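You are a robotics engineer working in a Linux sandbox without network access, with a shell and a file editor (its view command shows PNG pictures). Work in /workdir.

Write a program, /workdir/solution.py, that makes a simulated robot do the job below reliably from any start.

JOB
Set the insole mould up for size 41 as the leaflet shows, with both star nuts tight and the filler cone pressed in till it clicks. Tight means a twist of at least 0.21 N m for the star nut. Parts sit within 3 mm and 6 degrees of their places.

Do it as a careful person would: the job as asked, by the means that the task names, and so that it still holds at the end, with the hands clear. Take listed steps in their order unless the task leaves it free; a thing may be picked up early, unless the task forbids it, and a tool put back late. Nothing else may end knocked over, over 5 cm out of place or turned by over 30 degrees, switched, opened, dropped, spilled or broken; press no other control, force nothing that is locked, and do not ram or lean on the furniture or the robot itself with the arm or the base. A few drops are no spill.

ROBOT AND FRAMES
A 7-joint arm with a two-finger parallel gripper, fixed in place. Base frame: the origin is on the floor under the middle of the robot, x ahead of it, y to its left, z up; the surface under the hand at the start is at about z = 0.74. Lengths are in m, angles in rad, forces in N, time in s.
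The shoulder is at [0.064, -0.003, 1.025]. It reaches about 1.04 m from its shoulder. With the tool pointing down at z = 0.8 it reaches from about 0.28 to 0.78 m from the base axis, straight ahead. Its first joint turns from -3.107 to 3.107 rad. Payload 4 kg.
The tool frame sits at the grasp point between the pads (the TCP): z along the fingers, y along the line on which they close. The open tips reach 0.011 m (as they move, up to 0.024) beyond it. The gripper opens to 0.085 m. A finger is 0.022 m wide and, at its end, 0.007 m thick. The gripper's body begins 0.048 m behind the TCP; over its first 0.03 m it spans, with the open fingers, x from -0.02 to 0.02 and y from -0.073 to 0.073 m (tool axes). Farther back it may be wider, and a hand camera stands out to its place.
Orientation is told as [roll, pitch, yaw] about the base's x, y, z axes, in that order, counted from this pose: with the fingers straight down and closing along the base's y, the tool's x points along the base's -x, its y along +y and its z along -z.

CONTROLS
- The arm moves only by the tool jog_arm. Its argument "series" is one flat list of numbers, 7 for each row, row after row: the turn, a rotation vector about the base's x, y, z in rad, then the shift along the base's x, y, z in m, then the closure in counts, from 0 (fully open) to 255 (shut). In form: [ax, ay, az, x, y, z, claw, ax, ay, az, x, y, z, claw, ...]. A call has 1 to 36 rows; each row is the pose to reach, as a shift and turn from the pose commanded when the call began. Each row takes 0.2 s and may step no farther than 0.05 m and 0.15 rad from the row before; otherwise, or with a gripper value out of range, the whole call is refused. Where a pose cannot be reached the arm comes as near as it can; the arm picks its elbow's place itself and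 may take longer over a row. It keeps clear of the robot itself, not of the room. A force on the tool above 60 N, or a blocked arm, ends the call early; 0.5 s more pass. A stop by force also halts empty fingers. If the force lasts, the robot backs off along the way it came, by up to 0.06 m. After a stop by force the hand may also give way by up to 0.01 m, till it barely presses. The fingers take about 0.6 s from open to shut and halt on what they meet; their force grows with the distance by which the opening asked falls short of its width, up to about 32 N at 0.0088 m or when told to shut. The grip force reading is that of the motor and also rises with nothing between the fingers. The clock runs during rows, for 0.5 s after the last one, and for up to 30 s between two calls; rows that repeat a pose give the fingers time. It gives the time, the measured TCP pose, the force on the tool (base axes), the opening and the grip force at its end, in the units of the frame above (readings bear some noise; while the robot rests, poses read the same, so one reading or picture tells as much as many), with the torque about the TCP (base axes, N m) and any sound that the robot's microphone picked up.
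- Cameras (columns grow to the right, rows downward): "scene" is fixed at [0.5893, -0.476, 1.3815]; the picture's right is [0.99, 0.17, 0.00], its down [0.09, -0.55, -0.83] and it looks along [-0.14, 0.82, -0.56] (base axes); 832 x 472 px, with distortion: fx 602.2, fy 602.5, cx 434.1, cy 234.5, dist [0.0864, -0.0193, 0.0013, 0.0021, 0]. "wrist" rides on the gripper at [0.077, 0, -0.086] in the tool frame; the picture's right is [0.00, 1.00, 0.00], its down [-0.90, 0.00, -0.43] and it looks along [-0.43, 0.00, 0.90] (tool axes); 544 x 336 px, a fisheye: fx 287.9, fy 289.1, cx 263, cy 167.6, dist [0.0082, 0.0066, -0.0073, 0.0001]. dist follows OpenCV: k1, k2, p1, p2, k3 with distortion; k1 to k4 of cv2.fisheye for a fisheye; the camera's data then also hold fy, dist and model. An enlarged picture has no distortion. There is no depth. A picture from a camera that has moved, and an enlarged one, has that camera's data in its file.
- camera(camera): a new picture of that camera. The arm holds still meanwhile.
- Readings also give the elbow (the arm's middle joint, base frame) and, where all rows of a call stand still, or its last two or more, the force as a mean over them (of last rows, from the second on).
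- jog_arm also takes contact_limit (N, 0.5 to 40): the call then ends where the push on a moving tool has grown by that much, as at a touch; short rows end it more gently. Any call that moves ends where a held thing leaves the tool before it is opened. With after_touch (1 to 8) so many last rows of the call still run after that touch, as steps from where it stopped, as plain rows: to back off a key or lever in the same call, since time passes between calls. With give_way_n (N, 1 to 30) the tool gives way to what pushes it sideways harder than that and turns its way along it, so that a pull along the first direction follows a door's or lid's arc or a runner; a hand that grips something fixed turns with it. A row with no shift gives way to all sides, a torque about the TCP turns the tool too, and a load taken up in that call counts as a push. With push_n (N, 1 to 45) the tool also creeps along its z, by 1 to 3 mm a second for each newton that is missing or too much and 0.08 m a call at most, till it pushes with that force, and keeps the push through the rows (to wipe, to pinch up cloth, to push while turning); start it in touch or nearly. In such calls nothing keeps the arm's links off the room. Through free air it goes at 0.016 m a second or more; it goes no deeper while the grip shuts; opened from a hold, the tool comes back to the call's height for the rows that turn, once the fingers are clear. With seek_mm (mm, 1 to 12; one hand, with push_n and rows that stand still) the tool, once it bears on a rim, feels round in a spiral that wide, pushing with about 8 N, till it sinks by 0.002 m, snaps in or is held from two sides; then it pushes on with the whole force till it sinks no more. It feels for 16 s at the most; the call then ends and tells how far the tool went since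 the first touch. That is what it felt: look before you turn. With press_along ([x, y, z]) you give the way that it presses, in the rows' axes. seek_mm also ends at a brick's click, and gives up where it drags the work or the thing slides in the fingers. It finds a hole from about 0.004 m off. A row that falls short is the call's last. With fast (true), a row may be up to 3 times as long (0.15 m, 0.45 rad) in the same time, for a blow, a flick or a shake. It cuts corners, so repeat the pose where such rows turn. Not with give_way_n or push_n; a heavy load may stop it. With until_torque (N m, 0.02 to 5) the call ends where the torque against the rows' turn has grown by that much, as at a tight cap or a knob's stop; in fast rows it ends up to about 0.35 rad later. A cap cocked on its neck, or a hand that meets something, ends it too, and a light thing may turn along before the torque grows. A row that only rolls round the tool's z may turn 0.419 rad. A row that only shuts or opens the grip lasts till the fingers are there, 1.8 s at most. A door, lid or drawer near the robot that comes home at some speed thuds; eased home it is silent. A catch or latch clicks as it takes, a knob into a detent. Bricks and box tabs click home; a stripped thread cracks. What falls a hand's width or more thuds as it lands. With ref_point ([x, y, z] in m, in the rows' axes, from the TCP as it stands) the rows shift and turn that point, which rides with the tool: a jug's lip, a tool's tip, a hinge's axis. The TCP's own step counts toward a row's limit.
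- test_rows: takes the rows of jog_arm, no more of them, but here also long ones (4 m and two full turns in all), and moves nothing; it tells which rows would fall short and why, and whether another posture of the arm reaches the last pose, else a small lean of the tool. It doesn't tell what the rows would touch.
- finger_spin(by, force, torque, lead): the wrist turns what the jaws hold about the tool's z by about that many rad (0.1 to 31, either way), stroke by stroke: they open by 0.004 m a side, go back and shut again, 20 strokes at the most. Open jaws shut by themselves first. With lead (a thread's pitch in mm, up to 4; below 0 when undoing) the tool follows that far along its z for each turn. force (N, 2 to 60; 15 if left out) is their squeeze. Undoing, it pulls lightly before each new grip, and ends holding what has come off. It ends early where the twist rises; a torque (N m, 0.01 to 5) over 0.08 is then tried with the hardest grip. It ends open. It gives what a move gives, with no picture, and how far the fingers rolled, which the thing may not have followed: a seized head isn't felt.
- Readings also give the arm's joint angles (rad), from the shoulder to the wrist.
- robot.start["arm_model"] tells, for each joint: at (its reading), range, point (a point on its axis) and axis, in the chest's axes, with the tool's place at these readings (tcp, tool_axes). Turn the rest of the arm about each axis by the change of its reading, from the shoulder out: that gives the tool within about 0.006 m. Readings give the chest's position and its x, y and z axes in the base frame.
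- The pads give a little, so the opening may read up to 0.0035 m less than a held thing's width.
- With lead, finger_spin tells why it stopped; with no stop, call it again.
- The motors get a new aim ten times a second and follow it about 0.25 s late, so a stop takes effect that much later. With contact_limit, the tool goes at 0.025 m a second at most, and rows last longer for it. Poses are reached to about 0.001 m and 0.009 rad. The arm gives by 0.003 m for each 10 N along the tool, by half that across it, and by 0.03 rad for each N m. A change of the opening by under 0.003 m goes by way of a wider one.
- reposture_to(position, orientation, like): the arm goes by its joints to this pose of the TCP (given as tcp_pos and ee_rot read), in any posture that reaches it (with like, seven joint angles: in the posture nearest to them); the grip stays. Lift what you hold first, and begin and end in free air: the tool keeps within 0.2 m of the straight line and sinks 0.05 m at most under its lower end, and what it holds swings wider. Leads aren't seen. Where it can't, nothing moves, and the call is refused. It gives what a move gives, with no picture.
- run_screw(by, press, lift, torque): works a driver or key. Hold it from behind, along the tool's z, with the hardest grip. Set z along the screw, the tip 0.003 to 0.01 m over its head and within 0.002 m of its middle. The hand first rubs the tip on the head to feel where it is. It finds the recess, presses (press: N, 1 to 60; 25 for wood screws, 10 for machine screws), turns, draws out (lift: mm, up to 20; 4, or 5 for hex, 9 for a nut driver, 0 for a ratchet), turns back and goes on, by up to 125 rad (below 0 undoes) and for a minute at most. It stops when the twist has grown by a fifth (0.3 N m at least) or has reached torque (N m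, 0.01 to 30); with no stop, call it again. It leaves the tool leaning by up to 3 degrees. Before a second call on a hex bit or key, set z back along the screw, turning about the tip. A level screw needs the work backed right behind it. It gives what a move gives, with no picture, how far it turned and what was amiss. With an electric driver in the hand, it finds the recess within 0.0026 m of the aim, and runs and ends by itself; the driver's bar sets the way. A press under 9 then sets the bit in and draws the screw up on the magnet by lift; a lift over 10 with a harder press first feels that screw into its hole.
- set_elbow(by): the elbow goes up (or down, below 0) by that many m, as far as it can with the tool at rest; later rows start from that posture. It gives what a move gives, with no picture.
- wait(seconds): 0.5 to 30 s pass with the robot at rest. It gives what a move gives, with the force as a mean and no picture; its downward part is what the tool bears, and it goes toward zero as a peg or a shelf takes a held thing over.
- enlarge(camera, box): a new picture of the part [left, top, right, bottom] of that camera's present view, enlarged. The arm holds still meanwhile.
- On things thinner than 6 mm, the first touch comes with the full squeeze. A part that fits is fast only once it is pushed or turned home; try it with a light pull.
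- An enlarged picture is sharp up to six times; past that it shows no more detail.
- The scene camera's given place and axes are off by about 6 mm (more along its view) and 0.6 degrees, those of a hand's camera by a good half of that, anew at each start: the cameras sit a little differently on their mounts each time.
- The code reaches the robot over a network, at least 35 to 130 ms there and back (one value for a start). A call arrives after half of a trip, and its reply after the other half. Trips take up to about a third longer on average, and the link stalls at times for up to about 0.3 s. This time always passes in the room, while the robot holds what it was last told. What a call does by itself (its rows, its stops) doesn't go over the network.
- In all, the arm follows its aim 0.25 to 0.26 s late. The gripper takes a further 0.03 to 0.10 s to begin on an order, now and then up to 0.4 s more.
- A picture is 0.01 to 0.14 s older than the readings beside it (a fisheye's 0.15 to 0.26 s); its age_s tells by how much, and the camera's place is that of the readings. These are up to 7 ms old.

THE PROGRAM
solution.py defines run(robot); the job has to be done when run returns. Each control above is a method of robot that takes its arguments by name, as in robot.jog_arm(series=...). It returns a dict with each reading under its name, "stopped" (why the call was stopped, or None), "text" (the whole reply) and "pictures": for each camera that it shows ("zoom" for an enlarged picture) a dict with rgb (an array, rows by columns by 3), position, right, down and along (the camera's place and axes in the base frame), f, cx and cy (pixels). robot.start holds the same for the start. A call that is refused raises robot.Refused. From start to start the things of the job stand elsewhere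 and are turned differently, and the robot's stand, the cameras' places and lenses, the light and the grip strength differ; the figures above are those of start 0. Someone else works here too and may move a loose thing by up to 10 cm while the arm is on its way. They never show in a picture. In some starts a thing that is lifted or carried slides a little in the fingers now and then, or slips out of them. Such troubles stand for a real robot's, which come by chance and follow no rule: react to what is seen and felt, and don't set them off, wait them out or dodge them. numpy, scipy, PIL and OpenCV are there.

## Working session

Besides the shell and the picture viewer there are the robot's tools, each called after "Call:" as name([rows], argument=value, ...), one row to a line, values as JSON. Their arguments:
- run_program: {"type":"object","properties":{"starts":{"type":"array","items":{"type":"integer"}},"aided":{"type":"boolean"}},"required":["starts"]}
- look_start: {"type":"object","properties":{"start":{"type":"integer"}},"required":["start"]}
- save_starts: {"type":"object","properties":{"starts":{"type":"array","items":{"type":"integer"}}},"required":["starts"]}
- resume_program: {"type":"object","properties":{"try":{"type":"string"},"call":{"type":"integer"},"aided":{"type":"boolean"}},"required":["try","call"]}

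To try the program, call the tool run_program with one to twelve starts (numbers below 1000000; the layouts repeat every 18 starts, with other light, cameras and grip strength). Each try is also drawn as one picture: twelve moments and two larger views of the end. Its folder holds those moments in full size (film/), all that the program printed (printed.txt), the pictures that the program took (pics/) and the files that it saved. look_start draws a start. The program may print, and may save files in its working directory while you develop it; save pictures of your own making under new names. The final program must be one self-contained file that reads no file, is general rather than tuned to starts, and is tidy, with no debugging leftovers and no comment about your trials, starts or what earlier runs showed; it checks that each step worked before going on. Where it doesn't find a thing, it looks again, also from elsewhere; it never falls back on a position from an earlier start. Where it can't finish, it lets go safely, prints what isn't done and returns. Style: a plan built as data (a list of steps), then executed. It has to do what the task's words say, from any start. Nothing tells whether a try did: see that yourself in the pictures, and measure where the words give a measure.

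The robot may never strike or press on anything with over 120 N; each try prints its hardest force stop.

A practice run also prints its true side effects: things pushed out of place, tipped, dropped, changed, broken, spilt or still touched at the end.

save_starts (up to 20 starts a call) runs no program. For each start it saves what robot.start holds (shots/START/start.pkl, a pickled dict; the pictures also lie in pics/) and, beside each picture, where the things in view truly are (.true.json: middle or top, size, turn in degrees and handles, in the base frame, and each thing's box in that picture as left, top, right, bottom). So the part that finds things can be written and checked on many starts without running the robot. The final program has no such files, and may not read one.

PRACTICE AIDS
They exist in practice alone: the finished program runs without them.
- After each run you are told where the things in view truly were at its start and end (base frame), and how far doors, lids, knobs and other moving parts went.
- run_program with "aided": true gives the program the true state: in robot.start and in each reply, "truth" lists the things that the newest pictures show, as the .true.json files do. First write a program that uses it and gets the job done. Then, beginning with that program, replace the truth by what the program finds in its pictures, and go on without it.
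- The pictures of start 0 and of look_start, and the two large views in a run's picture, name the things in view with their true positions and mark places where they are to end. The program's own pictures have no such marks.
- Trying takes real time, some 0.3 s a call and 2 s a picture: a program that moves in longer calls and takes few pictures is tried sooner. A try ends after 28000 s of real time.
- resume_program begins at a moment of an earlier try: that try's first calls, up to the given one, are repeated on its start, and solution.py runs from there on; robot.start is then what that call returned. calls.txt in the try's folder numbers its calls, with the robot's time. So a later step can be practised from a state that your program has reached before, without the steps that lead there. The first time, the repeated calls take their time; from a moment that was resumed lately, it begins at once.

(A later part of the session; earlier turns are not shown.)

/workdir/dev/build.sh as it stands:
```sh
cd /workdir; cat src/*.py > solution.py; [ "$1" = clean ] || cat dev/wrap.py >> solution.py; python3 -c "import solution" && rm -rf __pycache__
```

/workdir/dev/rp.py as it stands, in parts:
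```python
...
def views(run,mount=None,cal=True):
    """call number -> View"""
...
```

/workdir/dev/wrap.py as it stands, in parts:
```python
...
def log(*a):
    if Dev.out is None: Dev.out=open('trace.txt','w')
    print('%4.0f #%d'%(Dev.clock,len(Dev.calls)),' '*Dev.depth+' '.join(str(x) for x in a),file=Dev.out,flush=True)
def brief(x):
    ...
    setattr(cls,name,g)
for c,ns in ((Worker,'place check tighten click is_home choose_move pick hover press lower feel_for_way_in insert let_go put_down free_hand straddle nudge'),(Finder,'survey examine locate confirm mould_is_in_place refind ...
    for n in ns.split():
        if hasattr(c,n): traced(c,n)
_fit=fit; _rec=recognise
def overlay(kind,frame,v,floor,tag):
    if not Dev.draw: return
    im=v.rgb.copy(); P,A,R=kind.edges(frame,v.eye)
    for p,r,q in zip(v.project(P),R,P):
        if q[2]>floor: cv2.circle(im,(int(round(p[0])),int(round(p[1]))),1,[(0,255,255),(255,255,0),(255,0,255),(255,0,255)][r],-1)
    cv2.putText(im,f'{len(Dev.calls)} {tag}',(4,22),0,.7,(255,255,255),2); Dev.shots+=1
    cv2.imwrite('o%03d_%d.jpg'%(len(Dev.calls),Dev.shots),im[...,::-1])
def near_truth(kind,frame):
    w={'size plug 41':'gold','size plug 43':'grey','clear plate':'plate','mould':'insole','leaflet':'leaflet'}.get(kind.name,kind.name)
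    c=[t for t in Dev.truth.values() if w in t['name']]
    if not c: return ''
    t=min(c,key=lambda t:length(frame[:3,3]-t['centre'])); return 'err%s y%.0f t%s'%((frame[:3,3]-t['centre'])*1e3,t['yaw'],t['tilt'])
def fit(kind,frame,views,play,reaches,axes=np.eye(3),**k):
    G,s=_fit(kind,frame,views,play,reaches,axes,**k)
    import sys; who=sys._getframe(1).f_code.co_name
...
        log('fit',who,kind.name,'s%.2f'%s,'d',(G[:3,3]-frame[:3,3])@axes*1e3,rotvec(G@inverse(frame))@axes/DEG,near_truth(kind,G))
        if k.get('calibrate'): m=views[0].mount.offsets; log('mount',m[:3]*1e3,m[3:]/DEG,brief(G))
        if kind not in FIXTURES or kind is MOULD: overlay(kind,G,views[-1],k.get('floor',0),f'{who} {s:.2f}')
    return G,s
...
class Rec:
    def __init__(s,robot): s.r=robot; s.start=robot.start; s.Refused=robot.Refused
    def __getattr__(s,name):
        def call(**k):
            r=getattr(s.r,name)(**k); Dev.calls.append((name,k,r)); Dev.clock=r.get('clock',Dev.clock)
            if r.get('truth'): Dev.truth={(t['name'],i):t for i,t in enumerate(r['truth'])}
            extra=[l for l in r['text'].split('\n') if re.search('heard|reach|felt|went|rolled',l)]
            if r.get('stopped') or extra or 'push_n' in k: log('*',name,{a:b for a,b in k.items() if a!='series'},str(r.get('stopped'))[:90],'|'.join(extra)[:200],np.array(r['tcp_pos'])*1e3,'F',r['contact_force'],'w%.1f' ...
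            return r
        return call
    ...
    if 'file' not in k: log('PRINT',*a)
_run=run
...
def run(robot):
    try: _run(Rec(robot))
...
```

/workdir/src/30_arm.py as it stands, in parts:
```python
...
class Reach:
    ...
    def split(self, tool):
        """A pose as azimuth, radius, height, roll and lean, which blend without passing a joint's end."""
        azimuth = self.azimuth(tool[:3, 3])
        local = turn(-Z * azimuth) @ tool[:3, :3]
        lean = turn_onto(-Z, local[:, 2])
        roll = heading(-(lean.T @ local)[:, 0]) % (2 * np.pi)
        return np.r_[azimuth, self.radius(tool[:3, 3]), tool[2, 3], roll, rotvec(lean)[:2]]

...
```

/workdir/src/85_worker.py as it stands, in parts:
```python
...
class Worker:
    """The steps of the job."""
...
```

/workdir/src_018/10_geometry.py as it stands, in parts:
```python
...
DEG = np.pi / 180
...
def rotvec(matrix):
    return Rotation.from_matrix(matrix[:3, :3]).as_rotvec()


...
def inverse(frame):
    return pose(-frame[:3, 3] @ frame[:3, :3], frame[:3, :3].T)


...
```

```bash
cd /workdir && wc -l src/* && grep -n "latch" src/*.py && grep -n "\.view\b\|sounds\|GAP_TO_TAKE\|check_mould" src/*.py; cat > /tmp/e.py <<'E'
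s=open('/workdir/dev/wrap.py').read()
a=s.index("for c,ns in ((Worker"); b=s.index("    for n in ns.split():")
s=s[:a]+"for c,ns in ((Worker,'place check tighten click is_home choose_move pick hover press lower feel_for_way_in insert let_go put_down free_hand straddle nudge'),(Finder,'survey examine locate confirm mould_is_in_place refind_mould sits')):\n"+s[b:]
s=s.replace("_fit=fit; _rec=recognise; _refine=refine","_fit=fit; _rec=recognise")
s=s.replace("""    if who=='refine': who=sys._getframe(2).f_code.co_name
    if who not in('recognise','find_fixture'):""","""    if who=='fit_base': who=sys._getframe(2).f_code.co_name
    if who not in('match','find_fixture','<genexpr>'):""")
a=s.index("def recognise(kind,view,*a):"); b=s.index("class Rec:")
s=s[:a]+'''def recognise(kind,views,*a):
    M=_rec(kind,views,*a); log('recognise',kind.name,len(views),'q%.2f'%M.quality,brief(M.frame),near_truth(kind,M.frame)); overlay(kind,M.frame,views[-1],0,f'rec {M.quality:.2f}'); return M
_ff=find_fixture
def find_fixture(kind,*a):
    t=_ff(kind,*a); log('fixture',kind.name,t and brief(t.frame),t and near_truth(kind,t.frame)); return t
_mg=Worker.measure_grip
def measure_grip(s,view):
    g=s.pilot.move.grip; _mg(s,view); h=s.pilot.move.grip; log('GRIP',(h-g)[:3,3]*1e3,rotvec(h@inverse(g))/DEG,near_truth(s.pilot.held.kind,s.pilot.held.frame))
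Worker.measure_grip=measure_grip
'''+s[b:]
s=s.replace("'mould':'insole'}","'mould':'insole','leaflet':'leaflet'}")
s=s.replace("_run=run\n","_run=run\nPLAN=[(a,getattr(Worker,b.__name__),*c) for a,b,*c in PLAN]\n")
open('/workdir/dev/wrap.py','w').write(s)
E
grep -q "_mg=Worker" dev/wrap.py || python3 /tmp/e.py; sh dev/build.sh && echo built
```

```text
  151 src/10_geometry.py
  250 src/20_things.py
  214 src/30_arm.py
  195 src/40_camera.py
  138 src/50_vision.py
   72 src/60_bench.py
  238 src/70_world.py
   60 src/75_pilot.py
  231 src/80_finder.py
  287 src/85_worker.py
   51 src/90_plan.py
 1887 total
src/30_arm.py:140:        self.claw, self.latch = 0.0, None
src/30_arm.py:149:        self.latch = heard[-1] if heard else self.latch
src/85_worker.py:265:            if self.arm.latch == "snap":
src/85_worker.py:270:        if self.arm.latch != "snap":
src/40_camera.py:136:        return self.view(self.robot.camera(camera="wrist")["pictures"]["wrist"])
src/40_camera.py:146:        return self.view(self.robot.enlarge(camera="wrist", box=box)["pictures"]["zoom"])
built
```

```bash
cd /workdir && ls && wc -l src/*.py dev/*.py && cat src/10_geometry.py src/20_things.py
```

```text
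dev
pics
runs
shots
solution.py
src
src_018
start0
   151 src/10_geometry.py
   250 src/20_things.py
   214 src/30_arm.py
   195 src/40_camera.py
   138 src/50_vision.py
    72 src/60_bench.py
   238 src/70_world.py
    60 src/75_pilot.py
   231 src/80_finder.py
   287 src/85_worker.py
    51 src/90_plan.py
    12 dev/b1.py
    36 dev/b2.py
    43 dev/b3.py
    41 dev/b4.py
    44 dev/b5.py
    70 dev/base.py
    16 dev/e1.py
    13 dev/e2.py
    16 dev/e3.py
    16 dev/e4.py
    23 dev/e5.py
    15 dev/e6.py
    32 dev/e7.py
    12 dev/e8.py
     4 dev/ed.py
    11 dev/g1.py
    43 dev/geo.py
    22 dev/lib.py
    35 dev/m0.py
    15 dev/m1.py
    19 dev/m2.py
    14 dev/m3.py
    19 dev/m4.py
    15 dev/mont.py
    35 dev/p1.py
     9 dev/p2.py
    12 dev/p3.py
     6 dev/q1.py
    12 dev/q2.py
    17 dev/rp.py
    20 dev/t1.py
    23 dev/t2.py
    18 dev/t3.py
    21 dev/t4.py
    18 dev/t5.py
    18 dev/t6.py
    11 dev/t7.py
    12 dev/tab.py
    11 dev/tab2.py
     6 dev/v1.py
     5 dev/v2.py
    10 dev/v3.py
    21 dev/v4.py
    27 dev/v5.py
    12 dev/v6.py
     9 dev/w1.py
    24 dev/w2.py
     7 dev/w3.py
    11 dev/w4.py
    33 dev/w5.py
    21 dev/w6.py
    10 dev/w7.py
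    17 dev/w8.py
    16 dev/w9.py
    90 dev/wrap.py
  3035 total
"""Set the insole mould up for size 41, in the order of the leaflet.

The hand camera surveys the bench and is calibrated on the mould. Each part is
then found, gripped, measured in the fingers, put in by feel and checked.
Lengths are in m, angles in rad; poses are 4 x 4 matrices in the base frame.
"""
import itertools
import re
from dataclasses import dataclass, field
from functools import cached_property, lru_cache

import cv2
import numpy as np
from scipy import ndimage
from scipy.spatial.transform import Rotation

MM = 0.001
DEG = np.pi / 180
BENCH_Z = 0.74
X, Y, Z = np.eye(3)


class Setback(Exception):
    """A step went wrong in a way that a new attempt may put right."""


# ---------------------------------------------------------------- geometry

def turn(vector):
    return cv2.Rodrigues(np.array(vector, float))[0]


def rotvec(matrix):
    return Rotation.from_matrix(matrix[:3, :3]).as_rotvec()


def pose(position=(0, 0, 0), rotation=None):
    result = np.eye(4)
    result[:3, 3] = position
    if rotation is not None:
        result[:3, :3] = rotation
    return result


def flat_pose(x, y, z, yaw=0.0):
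    return pose((x, y, z), turn(Z * yaw))


def inverse(frame):
    return pose(-frame[:3, 3] @ frame[:3, :3], frame[:3, :3].T)


def carry(frame, points):
    return np.asarray(points) @ frame[:3, :3].T + frame[:3, 3]


def shifted(frame, shift):
    return pose(frame[:3, 3] + shift, frame[:3, :3])


def unit(vector):
    return vector / (np.linalg.norm(vector, axis=-1, keepdims=True) + 1e-12)


def length(vector):
    return float(np.linalg.norm(vector))


def angle_between(a, b):
    return float(np.arccos(np.clip(unit(a) @ unit(b), -1, 1)))


def cross(a, b):
    return np.array([a[1] * b[2] - a[2] * b[1], a[2] * b[0] - a[0] * b[2], a[0] * b[1] - a[1] * b[0]])


def angle_about(a, b, axis):
    """The signed angle from a to b, both square to the axis."""
    return float(np.arctan2(cross(a, b) @ axis, a @ b))


def turn_onto(a, b):
    """The shortest rotation that takes direction a to direction b."""
    axis = cross(a, b)
    return turn((unit(axis) if length(axis) > 1e-9 else Y) * angle_between(a, b))


def ramp(value, low, high):
    """0 at low, 1 at high and level beyond them."""
    return np.clip((value - low) / (high - low), 0, 1)


def heading(vector):
    return float(np.arctan2(vector[1], vector[0]))


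def level(angle):
    return np.array([np.cos(angle), np.sin(angle), 0.0])


def outline(corners, radius, step=2 * MM):
    """Points and outward normals round a point, a convex quadrangle or a fine polygon, grown by radius."""
    corners = np.array(corners, float)
    if len(corners) == 1:
        count = max(24, 12 * round(np.pi * radius / step / 6))
        angles = np.arange(count) * 2 * np.pi / count
        normals = np.c_[np.cos(angles), np.sin(angles)]
        return corners + radius * normals, normals
    if len(corners) > 4:
        normals = unit(np.roll(corners, -1, 0) - np.roll(corners, 1, 0))[:, ::-1] * (1, -1)
        return corners + radius * normals, normals
    points, normals = [], []
    for a, b, c in zip(corners, np.roll(corners, -1, 0), np.roll(corners, -2, 0)):
        first, second = heading(b - a) - np.pi / 2, heading(c - b) - np.pi / 2
        count = max(1, round(length(b - a) / step))
        for share in (np.arange(count) + 0.5) / count:
            normals.append(level(first)[:2])
            points.append(a + (b - a) * share + radius * normals[-1])
        sweep = (second - first) % (2 * np.pi)
        count = max(2, round(sweep * radius / step))
        for share in (np.arange(count) + 0.5) / count:
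            normals.append(level(first + sweep * share)[:2])
            points.append(b + radius * normals[-1])
    return np.array(points), np.array(normals)


def rectangle(long, wide, radius, x=0.0, y=0.0):
    """Corners and radius of a rounded rectangle, as outline takes them."""
    a, b = long / 2 - radius, wide / 2 - radius
    return [(x - a, y - b), (x + a, y - b), (x + a, y + b), (x - a, y + b)], radius


def circle(radius, x=0.0, y=0.0):
    return [(x, y)], radius


def at_height(points, z):
    return np.c_[points, np.full(len(points), z)]


def depth_inside(points, polygon):
    """Distance of points from the edge of a polygon, above 0 inside it."""
    edges = np.roll(polygon, -1, 0) - polygon
    offsets = points[:, None] - polygon
    along = np.clip((offsets * edges).sum(2) / (edges ** 2).sum(1), 0, 1)
    distance = np.linalg.norm(offsets - along[..., None] * edges, axis=2).min(1)
    share = offsets[..., 1] / (edges[:, 1] + 1e-12)
    crossings = ((share >= 0) & (share < 1) & (offsets[..., 0] < share * edges[:, 0])).sum(1)
    return np.where(crossings % 2 == 1, distance, -distance)


# ---------------------------------------------------------------- shapes

CREASE, BORDER, DARK_INSIDE, LIGHT_INSIDE = range(4)


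class Solid:
    """A plan outline swept along z. In mm: its corners, and pairs of z and the outline's growth there."""

    def __init__(self, corners, profile):
        self.corners, self.profile = np.array(corners, float) * MM, np.array(profile, float) * MM
        widest = self.profile[:, 1].max()
        self.step = max(2 * MM, length(np.ptp(self.corners, axis=0)) / 40)
        rim, normals = outline(self.corners, widest, self.step)
        self.rings = np.array([at_height(rim + (grow - widest) * normals, z) for z, grow in self.profile])
        self.outward = at_height(normals, 0)
        self.sides = np.array([unit(at_height(normals * rise, -flare)) for rise, flare in np.diff(self.profile, axis=0)])

    def between(self, low, high, span):
        count = max(1, round(span / self.step))
        return [low + (high - low) * (k + 0.5) / count for k in range(count)]

    @cached_property
    def skin(self):
        bands = [self.between(low, high, length(high[0] - low[0])) for low, high in zip(self.rings, self.rings[1:])]
        return np.vstack([*self.rings, *itertools.chain(*bands)])

    def distance(self, points):
        if len(self.corners) == 1:
            plan = np.hypot(*(points[:, :2] - self.corners[0]).T)
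        else:
            plan = -depth_inside(points[:, :2], self.corners)
        z = points[:, 2]
        side = plan - np.interp(z, *self.profile.T)
        cap = np.maximum(self.profile[0, 0] - z, z - self.profile[-1, 0])
        return np.hypot(np.maximum(side, 0), np.maximum(cap, 0)) + np.minimum(np.maximum(side, cap), 0)

    def edges(self, eye):
        """The edges that face the eye, in runs of points, tangents, outward directions and a role."""
        caps = np.tile(Z, (len(self.outward), 1))
        faces = np.array([-caps, *self.sides, caps])
        seen = (faces * (eye - self.rings[[0, *range(len(self.rings))]])).sum(2) > 0
        along = np.cross(Z, self.outward)
        for k, ring in enumerate(self.rings):
            border = seen[k] != seen[k + 1]
            yield ring[border], along[border], (faces[k] + faces[k + 1])[border], BORDER
            if k in (0, len(self.rings) - 1):
                crease = seen[k] & seen[k + 1]
                yield ring[crease], along[crease], self.outward[crease], CREASE
        for low, high, side, facing in zip(self.rings, self.rings[1:], self.sides, seen[1:]):
            for k in np.flatnonzero(facing != np.roll(facing, -1)):
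                pair = [k, (k + 1) % len(facing)]
                k = pair[np.abs((side[pair] * unit(eye - low[pair])).sum(1)).argmin()]
                points = np.array(self.between(low[k], high[k], length(cross(high[k] - low[k], unit(eye - low[k])))))
                yield points, np.tile(high[k] - low[k], (len(points), 1)), np.tile(side[k], (len(points), 1)), BORDER


def prism(shape, low, high, bevel=0.0):
    corners, radius = shape
    walls = [(low + bevel, radius), (high - bevel, radius)]
    return Solid(corners, [(low, radius - bevel), *walls, (high, radius - bevel)] if bevel else walls)


def core(shape):
    return prism(shape, -7, 7, bevel=0.35)


class Mark:
    """A flat outline seen from above, in mm. With half, only its near (1) or far (-1) half shows."""

    def __init__(self, shape, z, role=CREASE, half=0):
        corners, radius = np.array(shape[0], float) * MM, shape[1] * MM
        points, normals = outline(corners, radius, max(2 * MM, length(np.ptp(corners, axis=0)) / 40))
        self.points, self.outward = at_height(points, z * MM), at_height(normals, 0)
        self.role, self.half = role, half

    def edges(self, eye):
        sight = unit(eye - self.points)
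        shown = (sight[:, 2] > 0.3) & (self.half * (sight * self.outward).sum(1) >= -0.03)
        yield self.points[shown], np.cross(Z, self.outward[shown]), self.outward[shown], self.role


@dataclass(eq=False)
class Kind:
    """What one sort of thing is like; the fields from colour on are for loose parts."""
    name: str
    solids: list
    marks: list = field(default_factory=list)
    hollow: Solid = None
    outlined: int = 1  # how many of the solids show their edges, besides the marks
    colour: object = None
    rests: tuple = ()  # ways to lie: what points down, and after how many degrees it looks alike
    grips: tuple = ()  # lines along which the fingers may close on the first solid
    period: int = 15  # degrees after which it fits its seat again
    two_sided: bool = False
    steady: float = 0  # how far it may lean when let go and still come to stand
    sunk: float = 0  # how deep it stands in its hole in the board
    sign: tuple = None  # what shows its way round: a tone, spots that are low in it, their size and depth

    @cached_property
    def skin(self):
        return np.vstack([solid.skin for solid in self.solids])

    @cached_property
    def radius(self):
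        return np.linalg.norm(self.skin, axis=1).max()

    @cached_property
    def symmetries(self):
        """The turns that leave the part as good as it was."""
        flips = [np.eye(3), turn(Y * np.pi)][:1 + self.two_sided]
        return [pose(rotation=turn(Z * yaw * DEG) @ flip) for yaw in range(0, 360, self.period) for flip in flips]

    def height(self, rotation):
        """How far the origin is above the lowest point."""
        return -(self.skin @ rotation[2, :3]).min()

    def distance(self, points):
        distance = np.min([solid.distance(points) for solid in self.solids], axis=0)
        return np.maximum(distance, -self.hollow.distance(points)) if self.hollow else distance

    def edges(self, frame, eye):
        """Points on the visible edges, unit steps across them as the eye sees it, and their roles."""
        local = carry(inverse(frame), eye)
        runs = [run for piece in self.solids[:self.outlined] for run in piece.edges(local)]
        runs += [run for mark in self.marks for run in mark.edges(local)]
        points, along, outward = (np.vstack([run[k] for run in runs]) for k in range(3))
        roles = np.concatenate([np.full(len(run[0]), run[3]) for run in runs])
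        sight = unit(local - points)
        across = unit(np.cross(along, sight))
        across *= np.sign((across * outward).sum(1, keepdims=True) + 1e-9)
        rays = (points[:, None] + sight[:, None] * np.array([4, 9, 15, 22, 30, 40])[:, None] * MM).reshape(-1, 3)
        shown = np.ones(len(points), bool)
        for solid in self.solids[:self.outlined]:
            shown &= solid.distance(rays).reshape(len(points), -1).min(1) > -0.8 * MM
        return carry(frame, points[shown]), across[shown] @ frame[:3, :3].T, roles[shown]


@dataclass(eq=False)
class Thing:
    kind: Kind
    frame: np.ndarray
    views: list = None  # the close looks that found it there
    seat: np.ndarray = None  # its pose in the mould's frame, once it is in place

    @property
    def position(self):
        return self.frame[:3, 3]

    @property
    def skin(self):
        return carry(self.frame, self.kind.skin)

    def distance(self, points):
        return self.kind.distance(carry(inverse(self.frame), points))


# ---------------------------------------------------------------- colours

def vivid(hue, spread, least):
    """A test for a colour: hue and spread in degrees, and the least saturation."""
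    def likeness(tones):
        along = tones[..., 0] * np.cos(hue * DEG) + tones[..., 1] * np.sin(hue * DEG)
        aside = np.abs(tones[..., 1] * np.cos(hue * DEG) - tones[..., 0] * np.sin(hue * DEG))
        return ramp(along, 0.7 * least, 1.2 * least) * ramp(np.arctan2(aside, along), 1.3 * spread * DEG, 0.7 * spread * DEG)
    return likeness


def neutral(darkest, lightest):
    """A test for grey between two brightnesses, counted from the bench's."""
    def likeness(tones):
        return (ramp(np.hypot(tones[..., 0], tones[..., 1]), 0.17, 0.08)
                * ramp(tones[..., 2], darkest - 0.1, darkest + 0.1) * ramp(tones[..., 2], lightest + 0.1, lightest - 0.1))
    return likeness


REDNESS, BLUENESS, BRIGHTNESS = range(3)
BENCH_CAST = (-0.205, -0.16)
BENCH_GREEN = vivid(-142, 30, 0.13)
WOOD = vivid(-60, 16, 0.2)
PALE = neutral(0.1, 9)
DARK_GREY = neutral(-9, -0.02)
BLACK = neutral(-9, -0.22)
STEEL = neutral(-9, 9)


def not_green(tones):
    return ramp(tones[..., 0], -0.15, -0.07)


# ---------------------------------------------------------------- the mould and its parts (mm)

POCKET_FLOOR, CAVITY_FLOOR, MOULD_TOP, PLATE_TOP, STUD_TOP = 14, 19, 29, 39, 54
STUDS = [(0, -57), (0, 57)]
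PIN_HOLES = [(-132, -50), (132, -50)]
FILLER_HOLE = (82, -3)
HEEL_AT, ARCH_AT, PLUG_AT, BALL_AT, TOE_AT = (-96, 0), (-40, -3.6), (14, -3), (59, 1), (104, 7)
ARCH_CORNERS = np.array([(-18, -7.35), (18, -7.35), (10.9, 7.35), (-10.9, 7.35)])
CAVITY = [(-131, 0), (-127, -13), (-120, -22), (-108, -29), (-88, -32), (-25, -37), (30, -43.5), (60, -43.5),
          (85, -38), (105, -28), (120, -15), (131, 10), (119, 33), (103, 41), (85, 45), (56, 46), (12, 32),
          (-26, 27), (-88, 32), (-108, 29), (-121, 21)]
POCKETS = [circle(14.5, *HEEL_AT), (ARCH_CORNERS + ARCH_AT, 3.65), rectangle(27, 19, 2.5, *PLUG_AT),
           rectangle(21, 37, 9, *BALL_AT), circle(9, *TOE_AT)]
PLATE_HOLES = ([circle(5.1, *spot) for spot in STUDS] + [circle(5.5, *spot) for spot in PIN_HOLES]
               + [circle(6.1, *FILLER_HOLE)])
STAR = [(14.6 + 1.7 * np.cos(6 * angle)) * level(angle)[:2] for angle in np.arange(0, 360, 7.5) * DEG]
ROUND = tuple(level(angle * DEG) for angle in range(0, 180, 15))

MOULD = Kind("mould", [prism(rectangle(310, 144, 8), 0, MOULD_TOP)]
             + [prism(circle(4, *spot), MOULD_TOP, STUD_TOP) for spot in STUDS],
             marks=[Mark(rectangle(310, 144, 8), MOULD_TOP - 0.5)]
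             + [Mark(shape, CAVITY_FLOOR, DARK_INSIDE) for shape in POCKETS]
             + [Mark(circle(5.6, *spot), MOULD_TOP, DARK_INSIDE) for spot in PIN_HOLES],
             hollow=Solid(CAVITY, [(CAVITY_FLOOR, -3), (CAVITY_FLOOR + 3, -1), (200, -1)]), outlined=0)
PARTS_BOARD = Kind("parts board", [prism(rectangle(190, 290, 8), 0, 18)])
LID_BOARD = Kind("lid board", [prism(rectangle(240, 310, 8), 0, 9)]
                 + [prism(rectangle(90, 12, 1, -42, y), 9, 23) for y in (-112, 112)],
                 marks=[Mark(rectangle(90, 12, 1, -42, y), 23) for y in (-112, 112)])
LEAFLET = Kind("leaflet", [prism(rectangle(420, 300, 1), -4, 0)])
LEAFLET_STANCE = pose((0, 0, 0), turn(X * 62 * DEG)) @ pose((0, 150 * MM, 0))
FIXTURES = (LEAFLET, MOULD, PARTS_BOARD, LID_BOARD)

HEEL = Kind("heel core", [core(circle(14))], colour=vivid(-5, 20, 0.5),
            rests=((-Z, 0), (X, 180)), grips=(*ROUND, Z), two_sided=True, steady=40 * DEG)
ARCH = Kind("arch core", [core((ARCH_CORNERS, 3.15))], colour=vivid(140, 22, 0.35),
            rests=((-Z, 360), (-Y, 180), (Y, 180)), grips=(X, Y, Z, level(25.8 * DEG), level(-25.8 * DEG)),
            period=360, two_sided=True, steady=40 * DEG)
PLUG = Kind("size plug 41", [core(rectangle(26, 18, 2))], colour=vivid(-82, 14, 0.3),
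            rests=((-Z, 180), (Y, 180), (X, 180)), grips=(X, Y, Z), period=360, steady=30 * DEG,
            sign=(BRIGHTNESS, [(-2.4, 0, 7), (-7.5, -2.5, 7), (8, -5.3, 7), (5.2, 0, 7)], 2.4, 0.5))
SPARE_PLUG = Kind("size plug 43", PLUG.solids, rests=((-Z, 180),))
BALL = Kind("ball core", [core(rectangle(20, 36, 8.5))], colour=vivid(-150, 18, 0.55),
            rests=((-Z, 180), (X, 180)), grips=(X, Y, Z), period=180, two_sided=True, steady=35 * DEG)
TOE = Kind("toe core", [core(circle(8.5))], colour=vivid(54, 22, 0.45),
           rests=((-Z, 0), (X, 180)), grips=(*ROUND, Z), two_sided=True, steady=30 * DEG)
PIN = Kind("guide pin", [Solid([(0, 0)], [(-22.5, 3.5), (-20, 5), (20, 5), (22.5, 3.5)])],
           rests=((-Z, 0), (X, 180)), grips=ROUND, two_sided=True, sunk=13 * MM)
PLATE = Kind("clear plate", [prism(rectangle(60, 15.8, 3), -10, 18.5), prism(rectangle(290, 136, 7), -20, -10)],
             marks=[Mark(shape, z, LIGHT_INSIDE, half) for shape in PLATE_HOLES for z, half in ((-10, 1), (-20, -1))]
             + [Mark(rectangle(290, 136, 7), -10)], colour=BLACK, rests=((-Z, 180),), grips=(X, Y), period=360,
             sign=(BLUENESS, [(*spot, -14) for spot in (*PIN_HOLES, FILLER_HOLE)], 10, 0.08))
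NUT = Kind("star nut", [prism((STAR, 0), -2.3, 9.5, bevel=0.2), prism(circle(8), -9.5, -2.3)],
           marks=[Mark(circle(4.8), 9.5, DARK_INSIDE)], outlined=2, colour=DARK_GREY,
           rests=((-Z, 60), (Z, 60), (Y, 360)), grips=tuple(level(angle * DEG) for angle in (30, 90, 150)),
           period=60, steady=20 * DEG)
CONE = Kind("filler cone", [Solid([(0, 0)], [(-24.5, 5.9), (-15.6, 5.9), (-15.5, 11), (-1.5, 11), (14.5, 19.9), (24.5, 19.9)])],
            marks=[Mark(circle(17.9), 24.5)], colour=vivid(-52, 16, 0.62),
            rests=((-Z, 0), (Z, 0), (unit(np.array([0.966, 0, -0.26])), 360)), grips=ROUND)
BOARD_PLACES = ((PIN, (-50, 100)), (PIN, (50, 100)), (SPARE_PLUG, (0, -105)))
```

```bash
cd /workdir && cat src/30_arm.py src/40_camera.py
```

```text
# ---------------------------------------------------------------- hand and arm

HAND_DOWN = np.diag([-1.0, 1.0, -1.0])
FULL_OPENING = 85 * MM
OPENING_BY_COUNTS = ((0, 40, 80, 120, 160, 200, 240, 255),
                     (85.2, 72.5, 58.2, 45.3, 31.5, 18.2, 5.1, 0.0))
SHUT = 255


def counts(opening):
    claw, width = OPENING_BY_COUNTS
    return float(np.interp(-opening / MM, -np.array(width), claw))


def tip_reach(opening):
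    """How far the finger tips stand beyond the TCP."""
    return np.sqrt((57.5 * MM) ** 2 - (opening / 2 - 5.5 * MM) ** 2) - 33 * MM


def hand_down(yaw):
    return turn(Z * yaw) @ HAND_DOWN


def loft(low, high, step):
    """Points on the skin of a body between two rectangles (x0, x1, y0, y1, z), given in mm."""
    low, high = np.array(low, float), np.array(high, float)
    points = []
    for share in np.linspace(0, 1, 2 + int(abs(high[4] - low[4]) / step)):
        x0, x1, y0, y1, z = low + (high - low) * share
        xs = np.linspace(x0, x1, 2 + int((x1 - x0) / step))
        ys = np.linspace(y0, y1, 2 + int((y1 - y0) / step))
        points += [(x, y, z) for x in xs for y in ys if share == 0 or x in (x0, x1) or y in (y0, y1)]
    return np.array(points) * MM


@lru_cache(maxsize=None)
def finger_pieces(opening_mm):
    """Convex pieces of the fingers as points in the tool frame, each with the room (mm) that it should keep."""
    pad, tip = opening_mm / 2, tip_reach(opening_mm * MM) / MM
    knuckle = 62 + 11 * opening_mm / 85
    finger = [(loft((-11, 11, pad, pad + 7, tip), (-11, 11, pad, pad + 7, tip - 38), 6), 0),
              (loft((-7.5, 7.5, pad + 8, pad + 12, tip - 6), (-8, 8, pad + 8, pad + 14, tip - 38), 8), 0),
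              (loft((-14, 14, pad, pad + 14, tip - 38), (-18, 18, pad, pad + 30, tip - 48), 9), 2),
              (loft((-18, 18, pad, pad + 31, tip - 52), (-19, 19, 20, knuckle, tip - 92), 12), 3)]
    return finger + [(points * (1, -1, 1), room) for points, room in finger]


@lru_cache(maxsize=None)
def hand_skin(opening_mm):
    """Points on the whole hand in the tool frame, and the room that each should keep."""
    pieces = list(finger_pieces(opening_mm))
    pieces += [(loft((-56, -30, -17, 17, -82), (-56, -30, -17, 17, -122), 14), 8),
               (loft((64, 92, -16, 16, -80), (45, 100, -16, 16, -115), 14), 8),
               (loft((40, 78, -43, 43, -136), (40, 78, -43, 43, -172), 22), 8)]
    ring = outline(*circle(46 * MM), 18 * MM)[0]
    pieces += [(at_height(ring * (0.85 if z > -140 else 1), z * MM), 8) for z in range(-100, -350, -30)]
    return (np.vstack([points for points, _ in pieces]),
            np.concatenate([np.full(len(points), room * MM) for points, room in pieces]))


class Reach:
    """What the arm can reach with its elbow up."""

    def __init__(self, start):
        model = start["arm_model"]
        points = np.array(model["point"]) + start["chest position"]
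        self.shoulder = np.array([points[0, 0], points[0, 1], points[1, 2]])
        self.upper = length(points[3] - points[1])
        self.fore = length(points[5] - points[3])
        self.hand = length(np.array(model["tcp"]) + start["chest position"] - points[5])

    def azimuth(self, point):
        return heading(point - self.shoulder)

    def radius(self, point):
        return length((point - self.shoulder)[:2])

    def spare(self, tool):
        """How much farther the wrist could go out, for one pose or many."""
        wrist = tool[..., :3, 3] - self.hand * tool[..., :3, 2] - self.shoulder
        return self.upper + self.fore - 4 * MM - np.linalg.norm(wrist, axis=-1)

    def drawn_in(self, tool):
        """The pose, moved toward the shoulder if it is not well within reach."""
        return shifted(tool, 1.1 * min(self.spare(tool) - 6 * MM, 0) * level(self.azimuth(tool[:3, 3])))

    def joints(self, tool):
        """The seven joint angles for a pose within reach."""
        axis = tool[:3, 2]
        wrist = tool[:3, 3] - self.hand * axis - self.shoulder
        span, out = length(wrist), unit(wrist)
        along = min((span ** 2 + self.upper ** 2 - self.fore ** 2) / (2 * span), self.upper)
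        elbow = along * out + np.sqrt(self.upper ** 2 - along ** 2) * unit(Z - out[2] * out)
        forearm, left = unit(wrist - elbow), level(heading(wrist) + np.pi / 2)
        hinge = unit(cross(forearm, axis))
        return np.array([heading(wrist), angle_about(Z, elbow, left), 0, angle_between(elbow, forearm),
                         angle_about(left, hinge, -forearm), angle_between(forearm, axis),
                         angle_about(-hinge, tool[:3, 1], -axis)])

    def slack(self, tool):
        """About the angle by which the tightest joint is inside its useful range."""
        spare = 12 * self.spare(tool)
        if spare <= 0:
            return spare
        _, _, _, fold, twist, bend, roll = self.joints(tool)
        return min(spare, 2.4 - fold, 1.7 - abs(twist), 1.98 - bend, bend - 0.3, 2.92 - abs(roll))

    def split(self, tool):
        """A pose as azimuth, radius, height, roll and lean, which blend without passing a joint's end."""
        azimuth = self.azimuth(tool[:3, 3])
        local = turn(-Z * azimuth) @ tool[:3, :3]
        lean = turn_onto(-Z, local[:, 2])
        roll = heading(-(lean.T @ local)[:, 0]) % (2 * np.pi)
        return np.r_[azimuth, self.radius(tool[:3, 3]), tool[2, 3], roll, rotvec(lean)[:2]]

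    def join(self, azimuth, radius, height, roll, lean_side, lean_in):
        position = self.shoulder * (1, 1, 0) + radius * level(azimuth) + height * Z
        return pose(position, turn(Z * azimuth) @ turn([lean_side, lean_in, 0]) @ hand_down(roll))

    def arc(self, start, end, step):
        a, b = self.split(start), self.split(end)
        span = np.abs(b - a)
        travel = length([span[0] * max(a[1], b[1]), span[1], span[2]])
        count = int(1 + max(travel / step, (abs(b[0] - a[0] + b[3] - a[3]) + length(span[4:])) / (3 * step)))
        return [self.join(*(a + (b - a) * k / count)) for k in range(1, count + 1)]


def line(start, end, step):
    shift, swing = end[:3, 3] - start[:3, 3], rotvec(end @ inverse(start))
    count = int(1 + max(length(shift) / step, length(swing) / 0.14))
    return [pose(start[:3, 3] + shift * k / count, turn(swing * k / count) @ start[:3, :3])
            for k in range(1, count + 1)]


class Arm:
    """The robot's controls, with poses in place of rows."""

    def __init__(self, robot):
        self.robot = robot
        self.claw, self.latch = 0.0, None
        self.note(robot.start)
        self.aim = self.tool

    def note(self, reply):
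        self.reply = reply
        self.tool = pose(reply["tcp_pos"], Rotation.from_euler("xyz", reply["ee_rot"]).as_matrix() @ HAND_DOWN)
        self.width = reply["width"]
        heard = re.findall(r"snap|pop", "".join(re.findall(r"heard: .*", reply["text"])))
        self.latch = heard[-1] if heard else self.latch
        return reply

    @property
    def position(self):
        return self.tool[:3, 3]

    def rows(self, rows, **options):
        series = [float(value) for row in rows for value in row]
        return self.note(self.robot.jog_arm(series=series, **options))

    def follow(self, poses, rest=0, **options):
        """Go through the poses; tells whether the arm got to the last one."""
        path = [step for a, b in zip([self.aim, *poses], poses) for step in line(a, b, 48 * MM)] + [poses[-1]] * rest
        while path:
            rows = []
            while path and len(rows) < 36:
                swing = rotvec(path[0] @ inverse(self.aim))
                if rows and length(swing) > 2.8:
                    break
                last = path.pop(0)
                rows.append([*swing, *(last[:3, 3] - self.aim[:3, 3]), self.claw])
            reply = self.rows(rows, **options)
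            if reply["stopped"] or "out of reach" in reply["text"]:
                self.aim = self.tool
                return False
            self.aim = last
        if rest and (length(self.aim[:3, 3] - self.position) > 3 * MM or length(rotvec(self.aim @ inverse(self.tool))) > 0.03):
            self.aim = self.tool
        return True

    def straight(self, target, step=20 * MM, rest=0, **options):
        return self.follow(line(self.aim, target, step), rest, **options)

    def shift(self, offset, step=20 * MM, rest=0, **options):
        return self.straight(shifted(self.aim, offset), step, rest, **options)

    def settle(self, target, point=(0, 0, 0)):
        """Correct the aim until a point that rides with the tool is where the target pose puts it."""
        for _ in range(4):
            miss, swing = carry(target, point) - carry(self.tool, point), rotvec(target @ inverse(self.tool))
            if length(miss) < 0.6 * MM and length(swing) < 0.012:
                break
            turned = pose(self.aim[:3, 3], turn(swing) @ self.aim[:3, :3])
            self.follow([shifted(turned, carry(self.aim, point) + miss - carry(turned, point))], rest=2)
        self.aim = target

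    def reposture(self, target, joints):
        orientation = Rotation.from_matrix(target[:3, :3] @ HAND_DOWN).as_euler("xyz")
        self.note(self.robot.reposture_to(position=target[:3, 3].tolist(), orientation=orientation.tolist(),
                                          like=joints.tolist()))
        self.wait()
        self.aim = self.tool

    def grip(self, claw):
        self.claw = claw
        self.rows([[0] * 6 + [claw]])

    def open_to(self, opening):
        if abs(counts(opening) - self.claw) > 1:
            self.grip(counts(opening))

    def wait(self, seconds=0.5):
        return self.note(self.robot.wait(seconds=seconds))


# ---------------------------------------------------------------- pictures

def camera_frame(picture):
    u, _, vt = np.linalg.svd(np.c_[picture["right"], picture["down"], picture["along"]])
    return pose(picture["position"], u @ vt)


class Mount:
    """How the camera truly sits, relative to where it is said to sit, and how it renders grey."""

    def __init__(self):
        self.offsets = np.zeros(6)
        self.grey = np.zeros(3, np.float32)

    @property
    def error(self):
        return pose(self.offsets[:3], turn(self.offsets[3:]))

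    def balance(self, views):
        """Take the colour cast and the exposure from the green bench top."""
        tones = np.vstack([view.raw_tones[::3, ::3].reshape(-1, 3) for view in views])
        tones = tones[(tones[:, 0] + tones[:, 1] < -0.2) & (tones[:, 0] < 0)]
        if len(tones) < 500:
            raise Setback("the bench is not in sight")
        bench = np.median(tones, axis=0)
        bench = np.median(tones[np.linalg.norm(tones[:, :2] - bench[:2], axis=1) < 0.08], axis=0)
        self.grey = np.float32(bench - (*BENCH_CAST, 0))


class View:
    """A picture with its camera's geometry."""

    def __init__(self, picture, mount, tool=None, opening=FULL_OPENING):
        self.rgb = np.asarray(picture["rgb"])
        self.stated = camera_frame(picture)
        self.mount, self.tool, self.opening = mount, tool, opening
        self.focal = np.array([picture["f"], picture.get("fy", picture["f"])])
        self.centre = np.array([picture["cx"], picture["cy"]])
        self.model = picture.get("model")
        self.dist = np.array(picture.get("dist", np.zeros(5)), float)
        self.size = np.array(self.rgb.shape[1::-1])

    @property
    def frame(self):
        return self.stated @ self.mount.error

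    @property
    def eye(self):
        return self.frame[:3, 3]

    def pixels(self, local):
        """Pixels of points given in the camera's own frame."""
        xy, z, k = local[..., :2], local[..., 2:], self.dist
        if self.model == "fisheye":
            radius = np.linalg.norm(xy, axis=-1, keepdims=True) + 1e-12
            angle = np.minimum(np.arctan2(radius, z), 1.4)
            xy = xy / radius * angle * (1 + np.polyval(np.r_[k[3::-1], 0], angle ** 2))
        else:
            xy = np.clip(xy / np.maximum(z, 1e-3), -2.5, 2.5)
            if self.model:
                square = np.minimum((xy ** 2).sum(-1, keepdims=True), 2)
                xy = xy * (1 + k[0] * square + k[1] * square ** 2)
        return self.centre + self.focal * xy

    def project(self, points):
        return self.pixels(carry(inverse(self.frame), points))

    def rays(self, pixels):
        goal = (np.asarray(pixels, float) - self.centre) / self.focal
        guess = goal.copy()
        for _ in range(6):
            if self.model == "fisheye":
                angle = np.linalg.norm(guess, axis=-1, keepdims=True)
                local = np.concatenate([unit(guess) * np.sin(angle), np.cos(angle)], -1)
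            else:
                local = np.concatenate([guess, np.ones_like(guess[..., :1])], -1)
            guess = guess + goal - (self.pixels(local) - self.centre) / self.focal
        return unit(local) @ self.frame[:3, :3].T

    def on_level(self, pixels, z):
        rays = self.rays(pixels)
        return self.eye + rays * (z - self.eye[2]) / np.minimum(rays[..., 2:], -1e-3)

    def scale(self, point):
        """Pixels for each metre at that point."""
        return self.focal[0] / length(point - self.eye)

    def inside(self, pixels, border=0):
        return ((pixels >= border) & (pixels <= self.size - 1 - border)).all(-1)

    def sample(self, image, pixels):
        pixels = np.asarray(pixels, np.float32)
        grid = pixels if pixels.ndim == 3 else pixels.reshape(-1, 1, 2)
        values = cv2.remap(image, grid, None, cv2.INTER_LINEAR)
        return values.reshape(pixels.shape[:-1] + image.shape[2:])

    @cached_property
    def raw_tones(self):
        """Redness, blueness and brightness on a log scale, so that shade leaves the first two alone."""
        red, green, blue = np.log(cv2.GaussianBlur(np.float32(self.rgb), (0, 0), 0.6) + 10).transpose(2, 0, 1)
        return np.dstack([red - green, blue - green, (red + green + blue) / 3])

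    def tones(self, blur=0.0):
        tones = self.raw_tones - self.mount.grey
        return cv2.GaussianBlur(tones, (0, 0), blur) if blur > 0.4 else tones

    def cover(self, clouds, margin):
        """A mask of what lies behind each of these convex clouds of points."""
        mask = np.zeros(self.rgb.shape[:2], np.uint8)
        for cloud in clouds:
            cloud = cloud[(cloud - self.eye) @ self.frame[:3, 2] > 5 * MM]
            if len(cloud) > 2:
                hull = cv2.convexHull(np.int32(np.round(self.project(cloud))))
                cv2.fillConvexPoly(mask, hull, 1)
                cv2.polylines(mask, [hull], True, 1, 1 + int(2 * margin * self.focal[0]))
        return mask

    def open_area(self, things=(), margin=0.02):
        """A mask of the pixels that neither the fingers nor these things hide."""
        fingers = [carry(self.tool, points) for points, _ in finger_pieces(round(self.opening / MM))]
        return np.float32(1 - self.cover(fingers + [thing.skin for thing in things], margin))


class HandCamera:
    def __init__(self, robot, arm):
        self.robot, self.arm, self.mount = robot, arm, Mount()
        self.lens = View(robot.start["pictures"]["wrist"], self.mount)
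        self.offset = inverse(arm.tool) @ self.lens.stated

    def view(self, picture):
        view = View(picture, self.mount, self.arm.tool, self.arm.width)
        view.stated = self.arm.tool @ self.offset
        return view

    def whole(self):
        return self.view(self.robot.camera(camera="wrist")["pictures"]["wrist"])

    def close_up(self, point, radius):
        """An enlarged picture of what lies within that radius of a point."""
        self.lens.stated = self.arm.tool @ self.offset
        half = max(round(radius * self.lens.scale(point)), 46)
        if 2 * half >= self.lens.size.min():
            return self.whole()
        middle = np.clip(np.round(self.lens.project(point)), half, self.lens.size - half)
        box = [int(side) for side in (*(middle - half), *(middle + half))]
        return self.view(self.robot.enlarge(camera="wrist", box=box)["pictures"]["zoom"])


class Chart:
    """Views laid flat on one level of the room."""

    def __init__(self, views, centre, half, cell, hiding=(), margin=0.02):
        self.cell, self.middle = cell, round(half / cell)
        steps = np.arange(-self.middle, self.middle + 1) * cell
        self.points = centre + np.stack(np.broadcast_arrays(steps[:, None], steps[None], 0.0), -1)
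        self.layers = []
        for view in views:
            pixels = view.project(self.points)
            steep = ramp(unit(view.eye - self.points)[..., 2], 0.4, 0.9) ** 2
            weight = view.sample(view.open_area(hiding, margin), pixels) * view.inside(pixels, 1) * steep
            self.layers.append((view.sample(view.tones(0.4 * cell * view.scale(centre)), pixels), np.float32(weight)))

    @cached_property
    def weight(self):
        return sum(weight for _, weight in self.layers)

    @cached_property
    def work_top(self):
        """How much each cell looks like the bench, a board or the mould."""
        return np.maximum(self.share(lambda tones: np.maximum.reduce([test(tones) for test in (BENCH_GREEN, WOOD, PALE)])), 0)

    def share(self, colour):
        """How much each cell is of that colour: from -1 to 1, and 0 where nothing was seen."""
        return np.float32(sum((2 * colour(tones) - 1) * weight for tones, weight in self.layers) / (self.weight + 0.02))

    def sweep(self, maps, offsets, weights, half):
        """The weighted sum of each map at its offset, for every cell within half of the middle."""
        span = round(half / self.cell)
        total = np.zeros((2 * span + 1,) * 2, np.float32)
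        corners = np.clip(np.int32(np.round(offsets[:, :2] / self.cell)) + self.middle - span, 0, 2 * (self.middle - span))
        for image, (i, j), weight in zip(maps, corners, np.float32(weights)):
            total += weight * image[i:i + len(total), j:j + len(total)]
        return total

    def peaks(self, scores, apart):
        """Score, place and index of each of a sweep's summits, the highest first."""
        summits = np.argwhere((scores > 0) & (scores >= ndimage.maximum_filter(scores, 1 + 2 * round(apart / self.cell))))
        found = [(float(scores[i, j]), self.place(scores, (i, j)), (i, j)) for i, j in summits]
        return sorted(found, key=lambda peak: -peak[0])

    def place(self, scores, index):
        i, j = np.array(index) + self.middle - len(scores) // 2
        return self.points[i, j]
```

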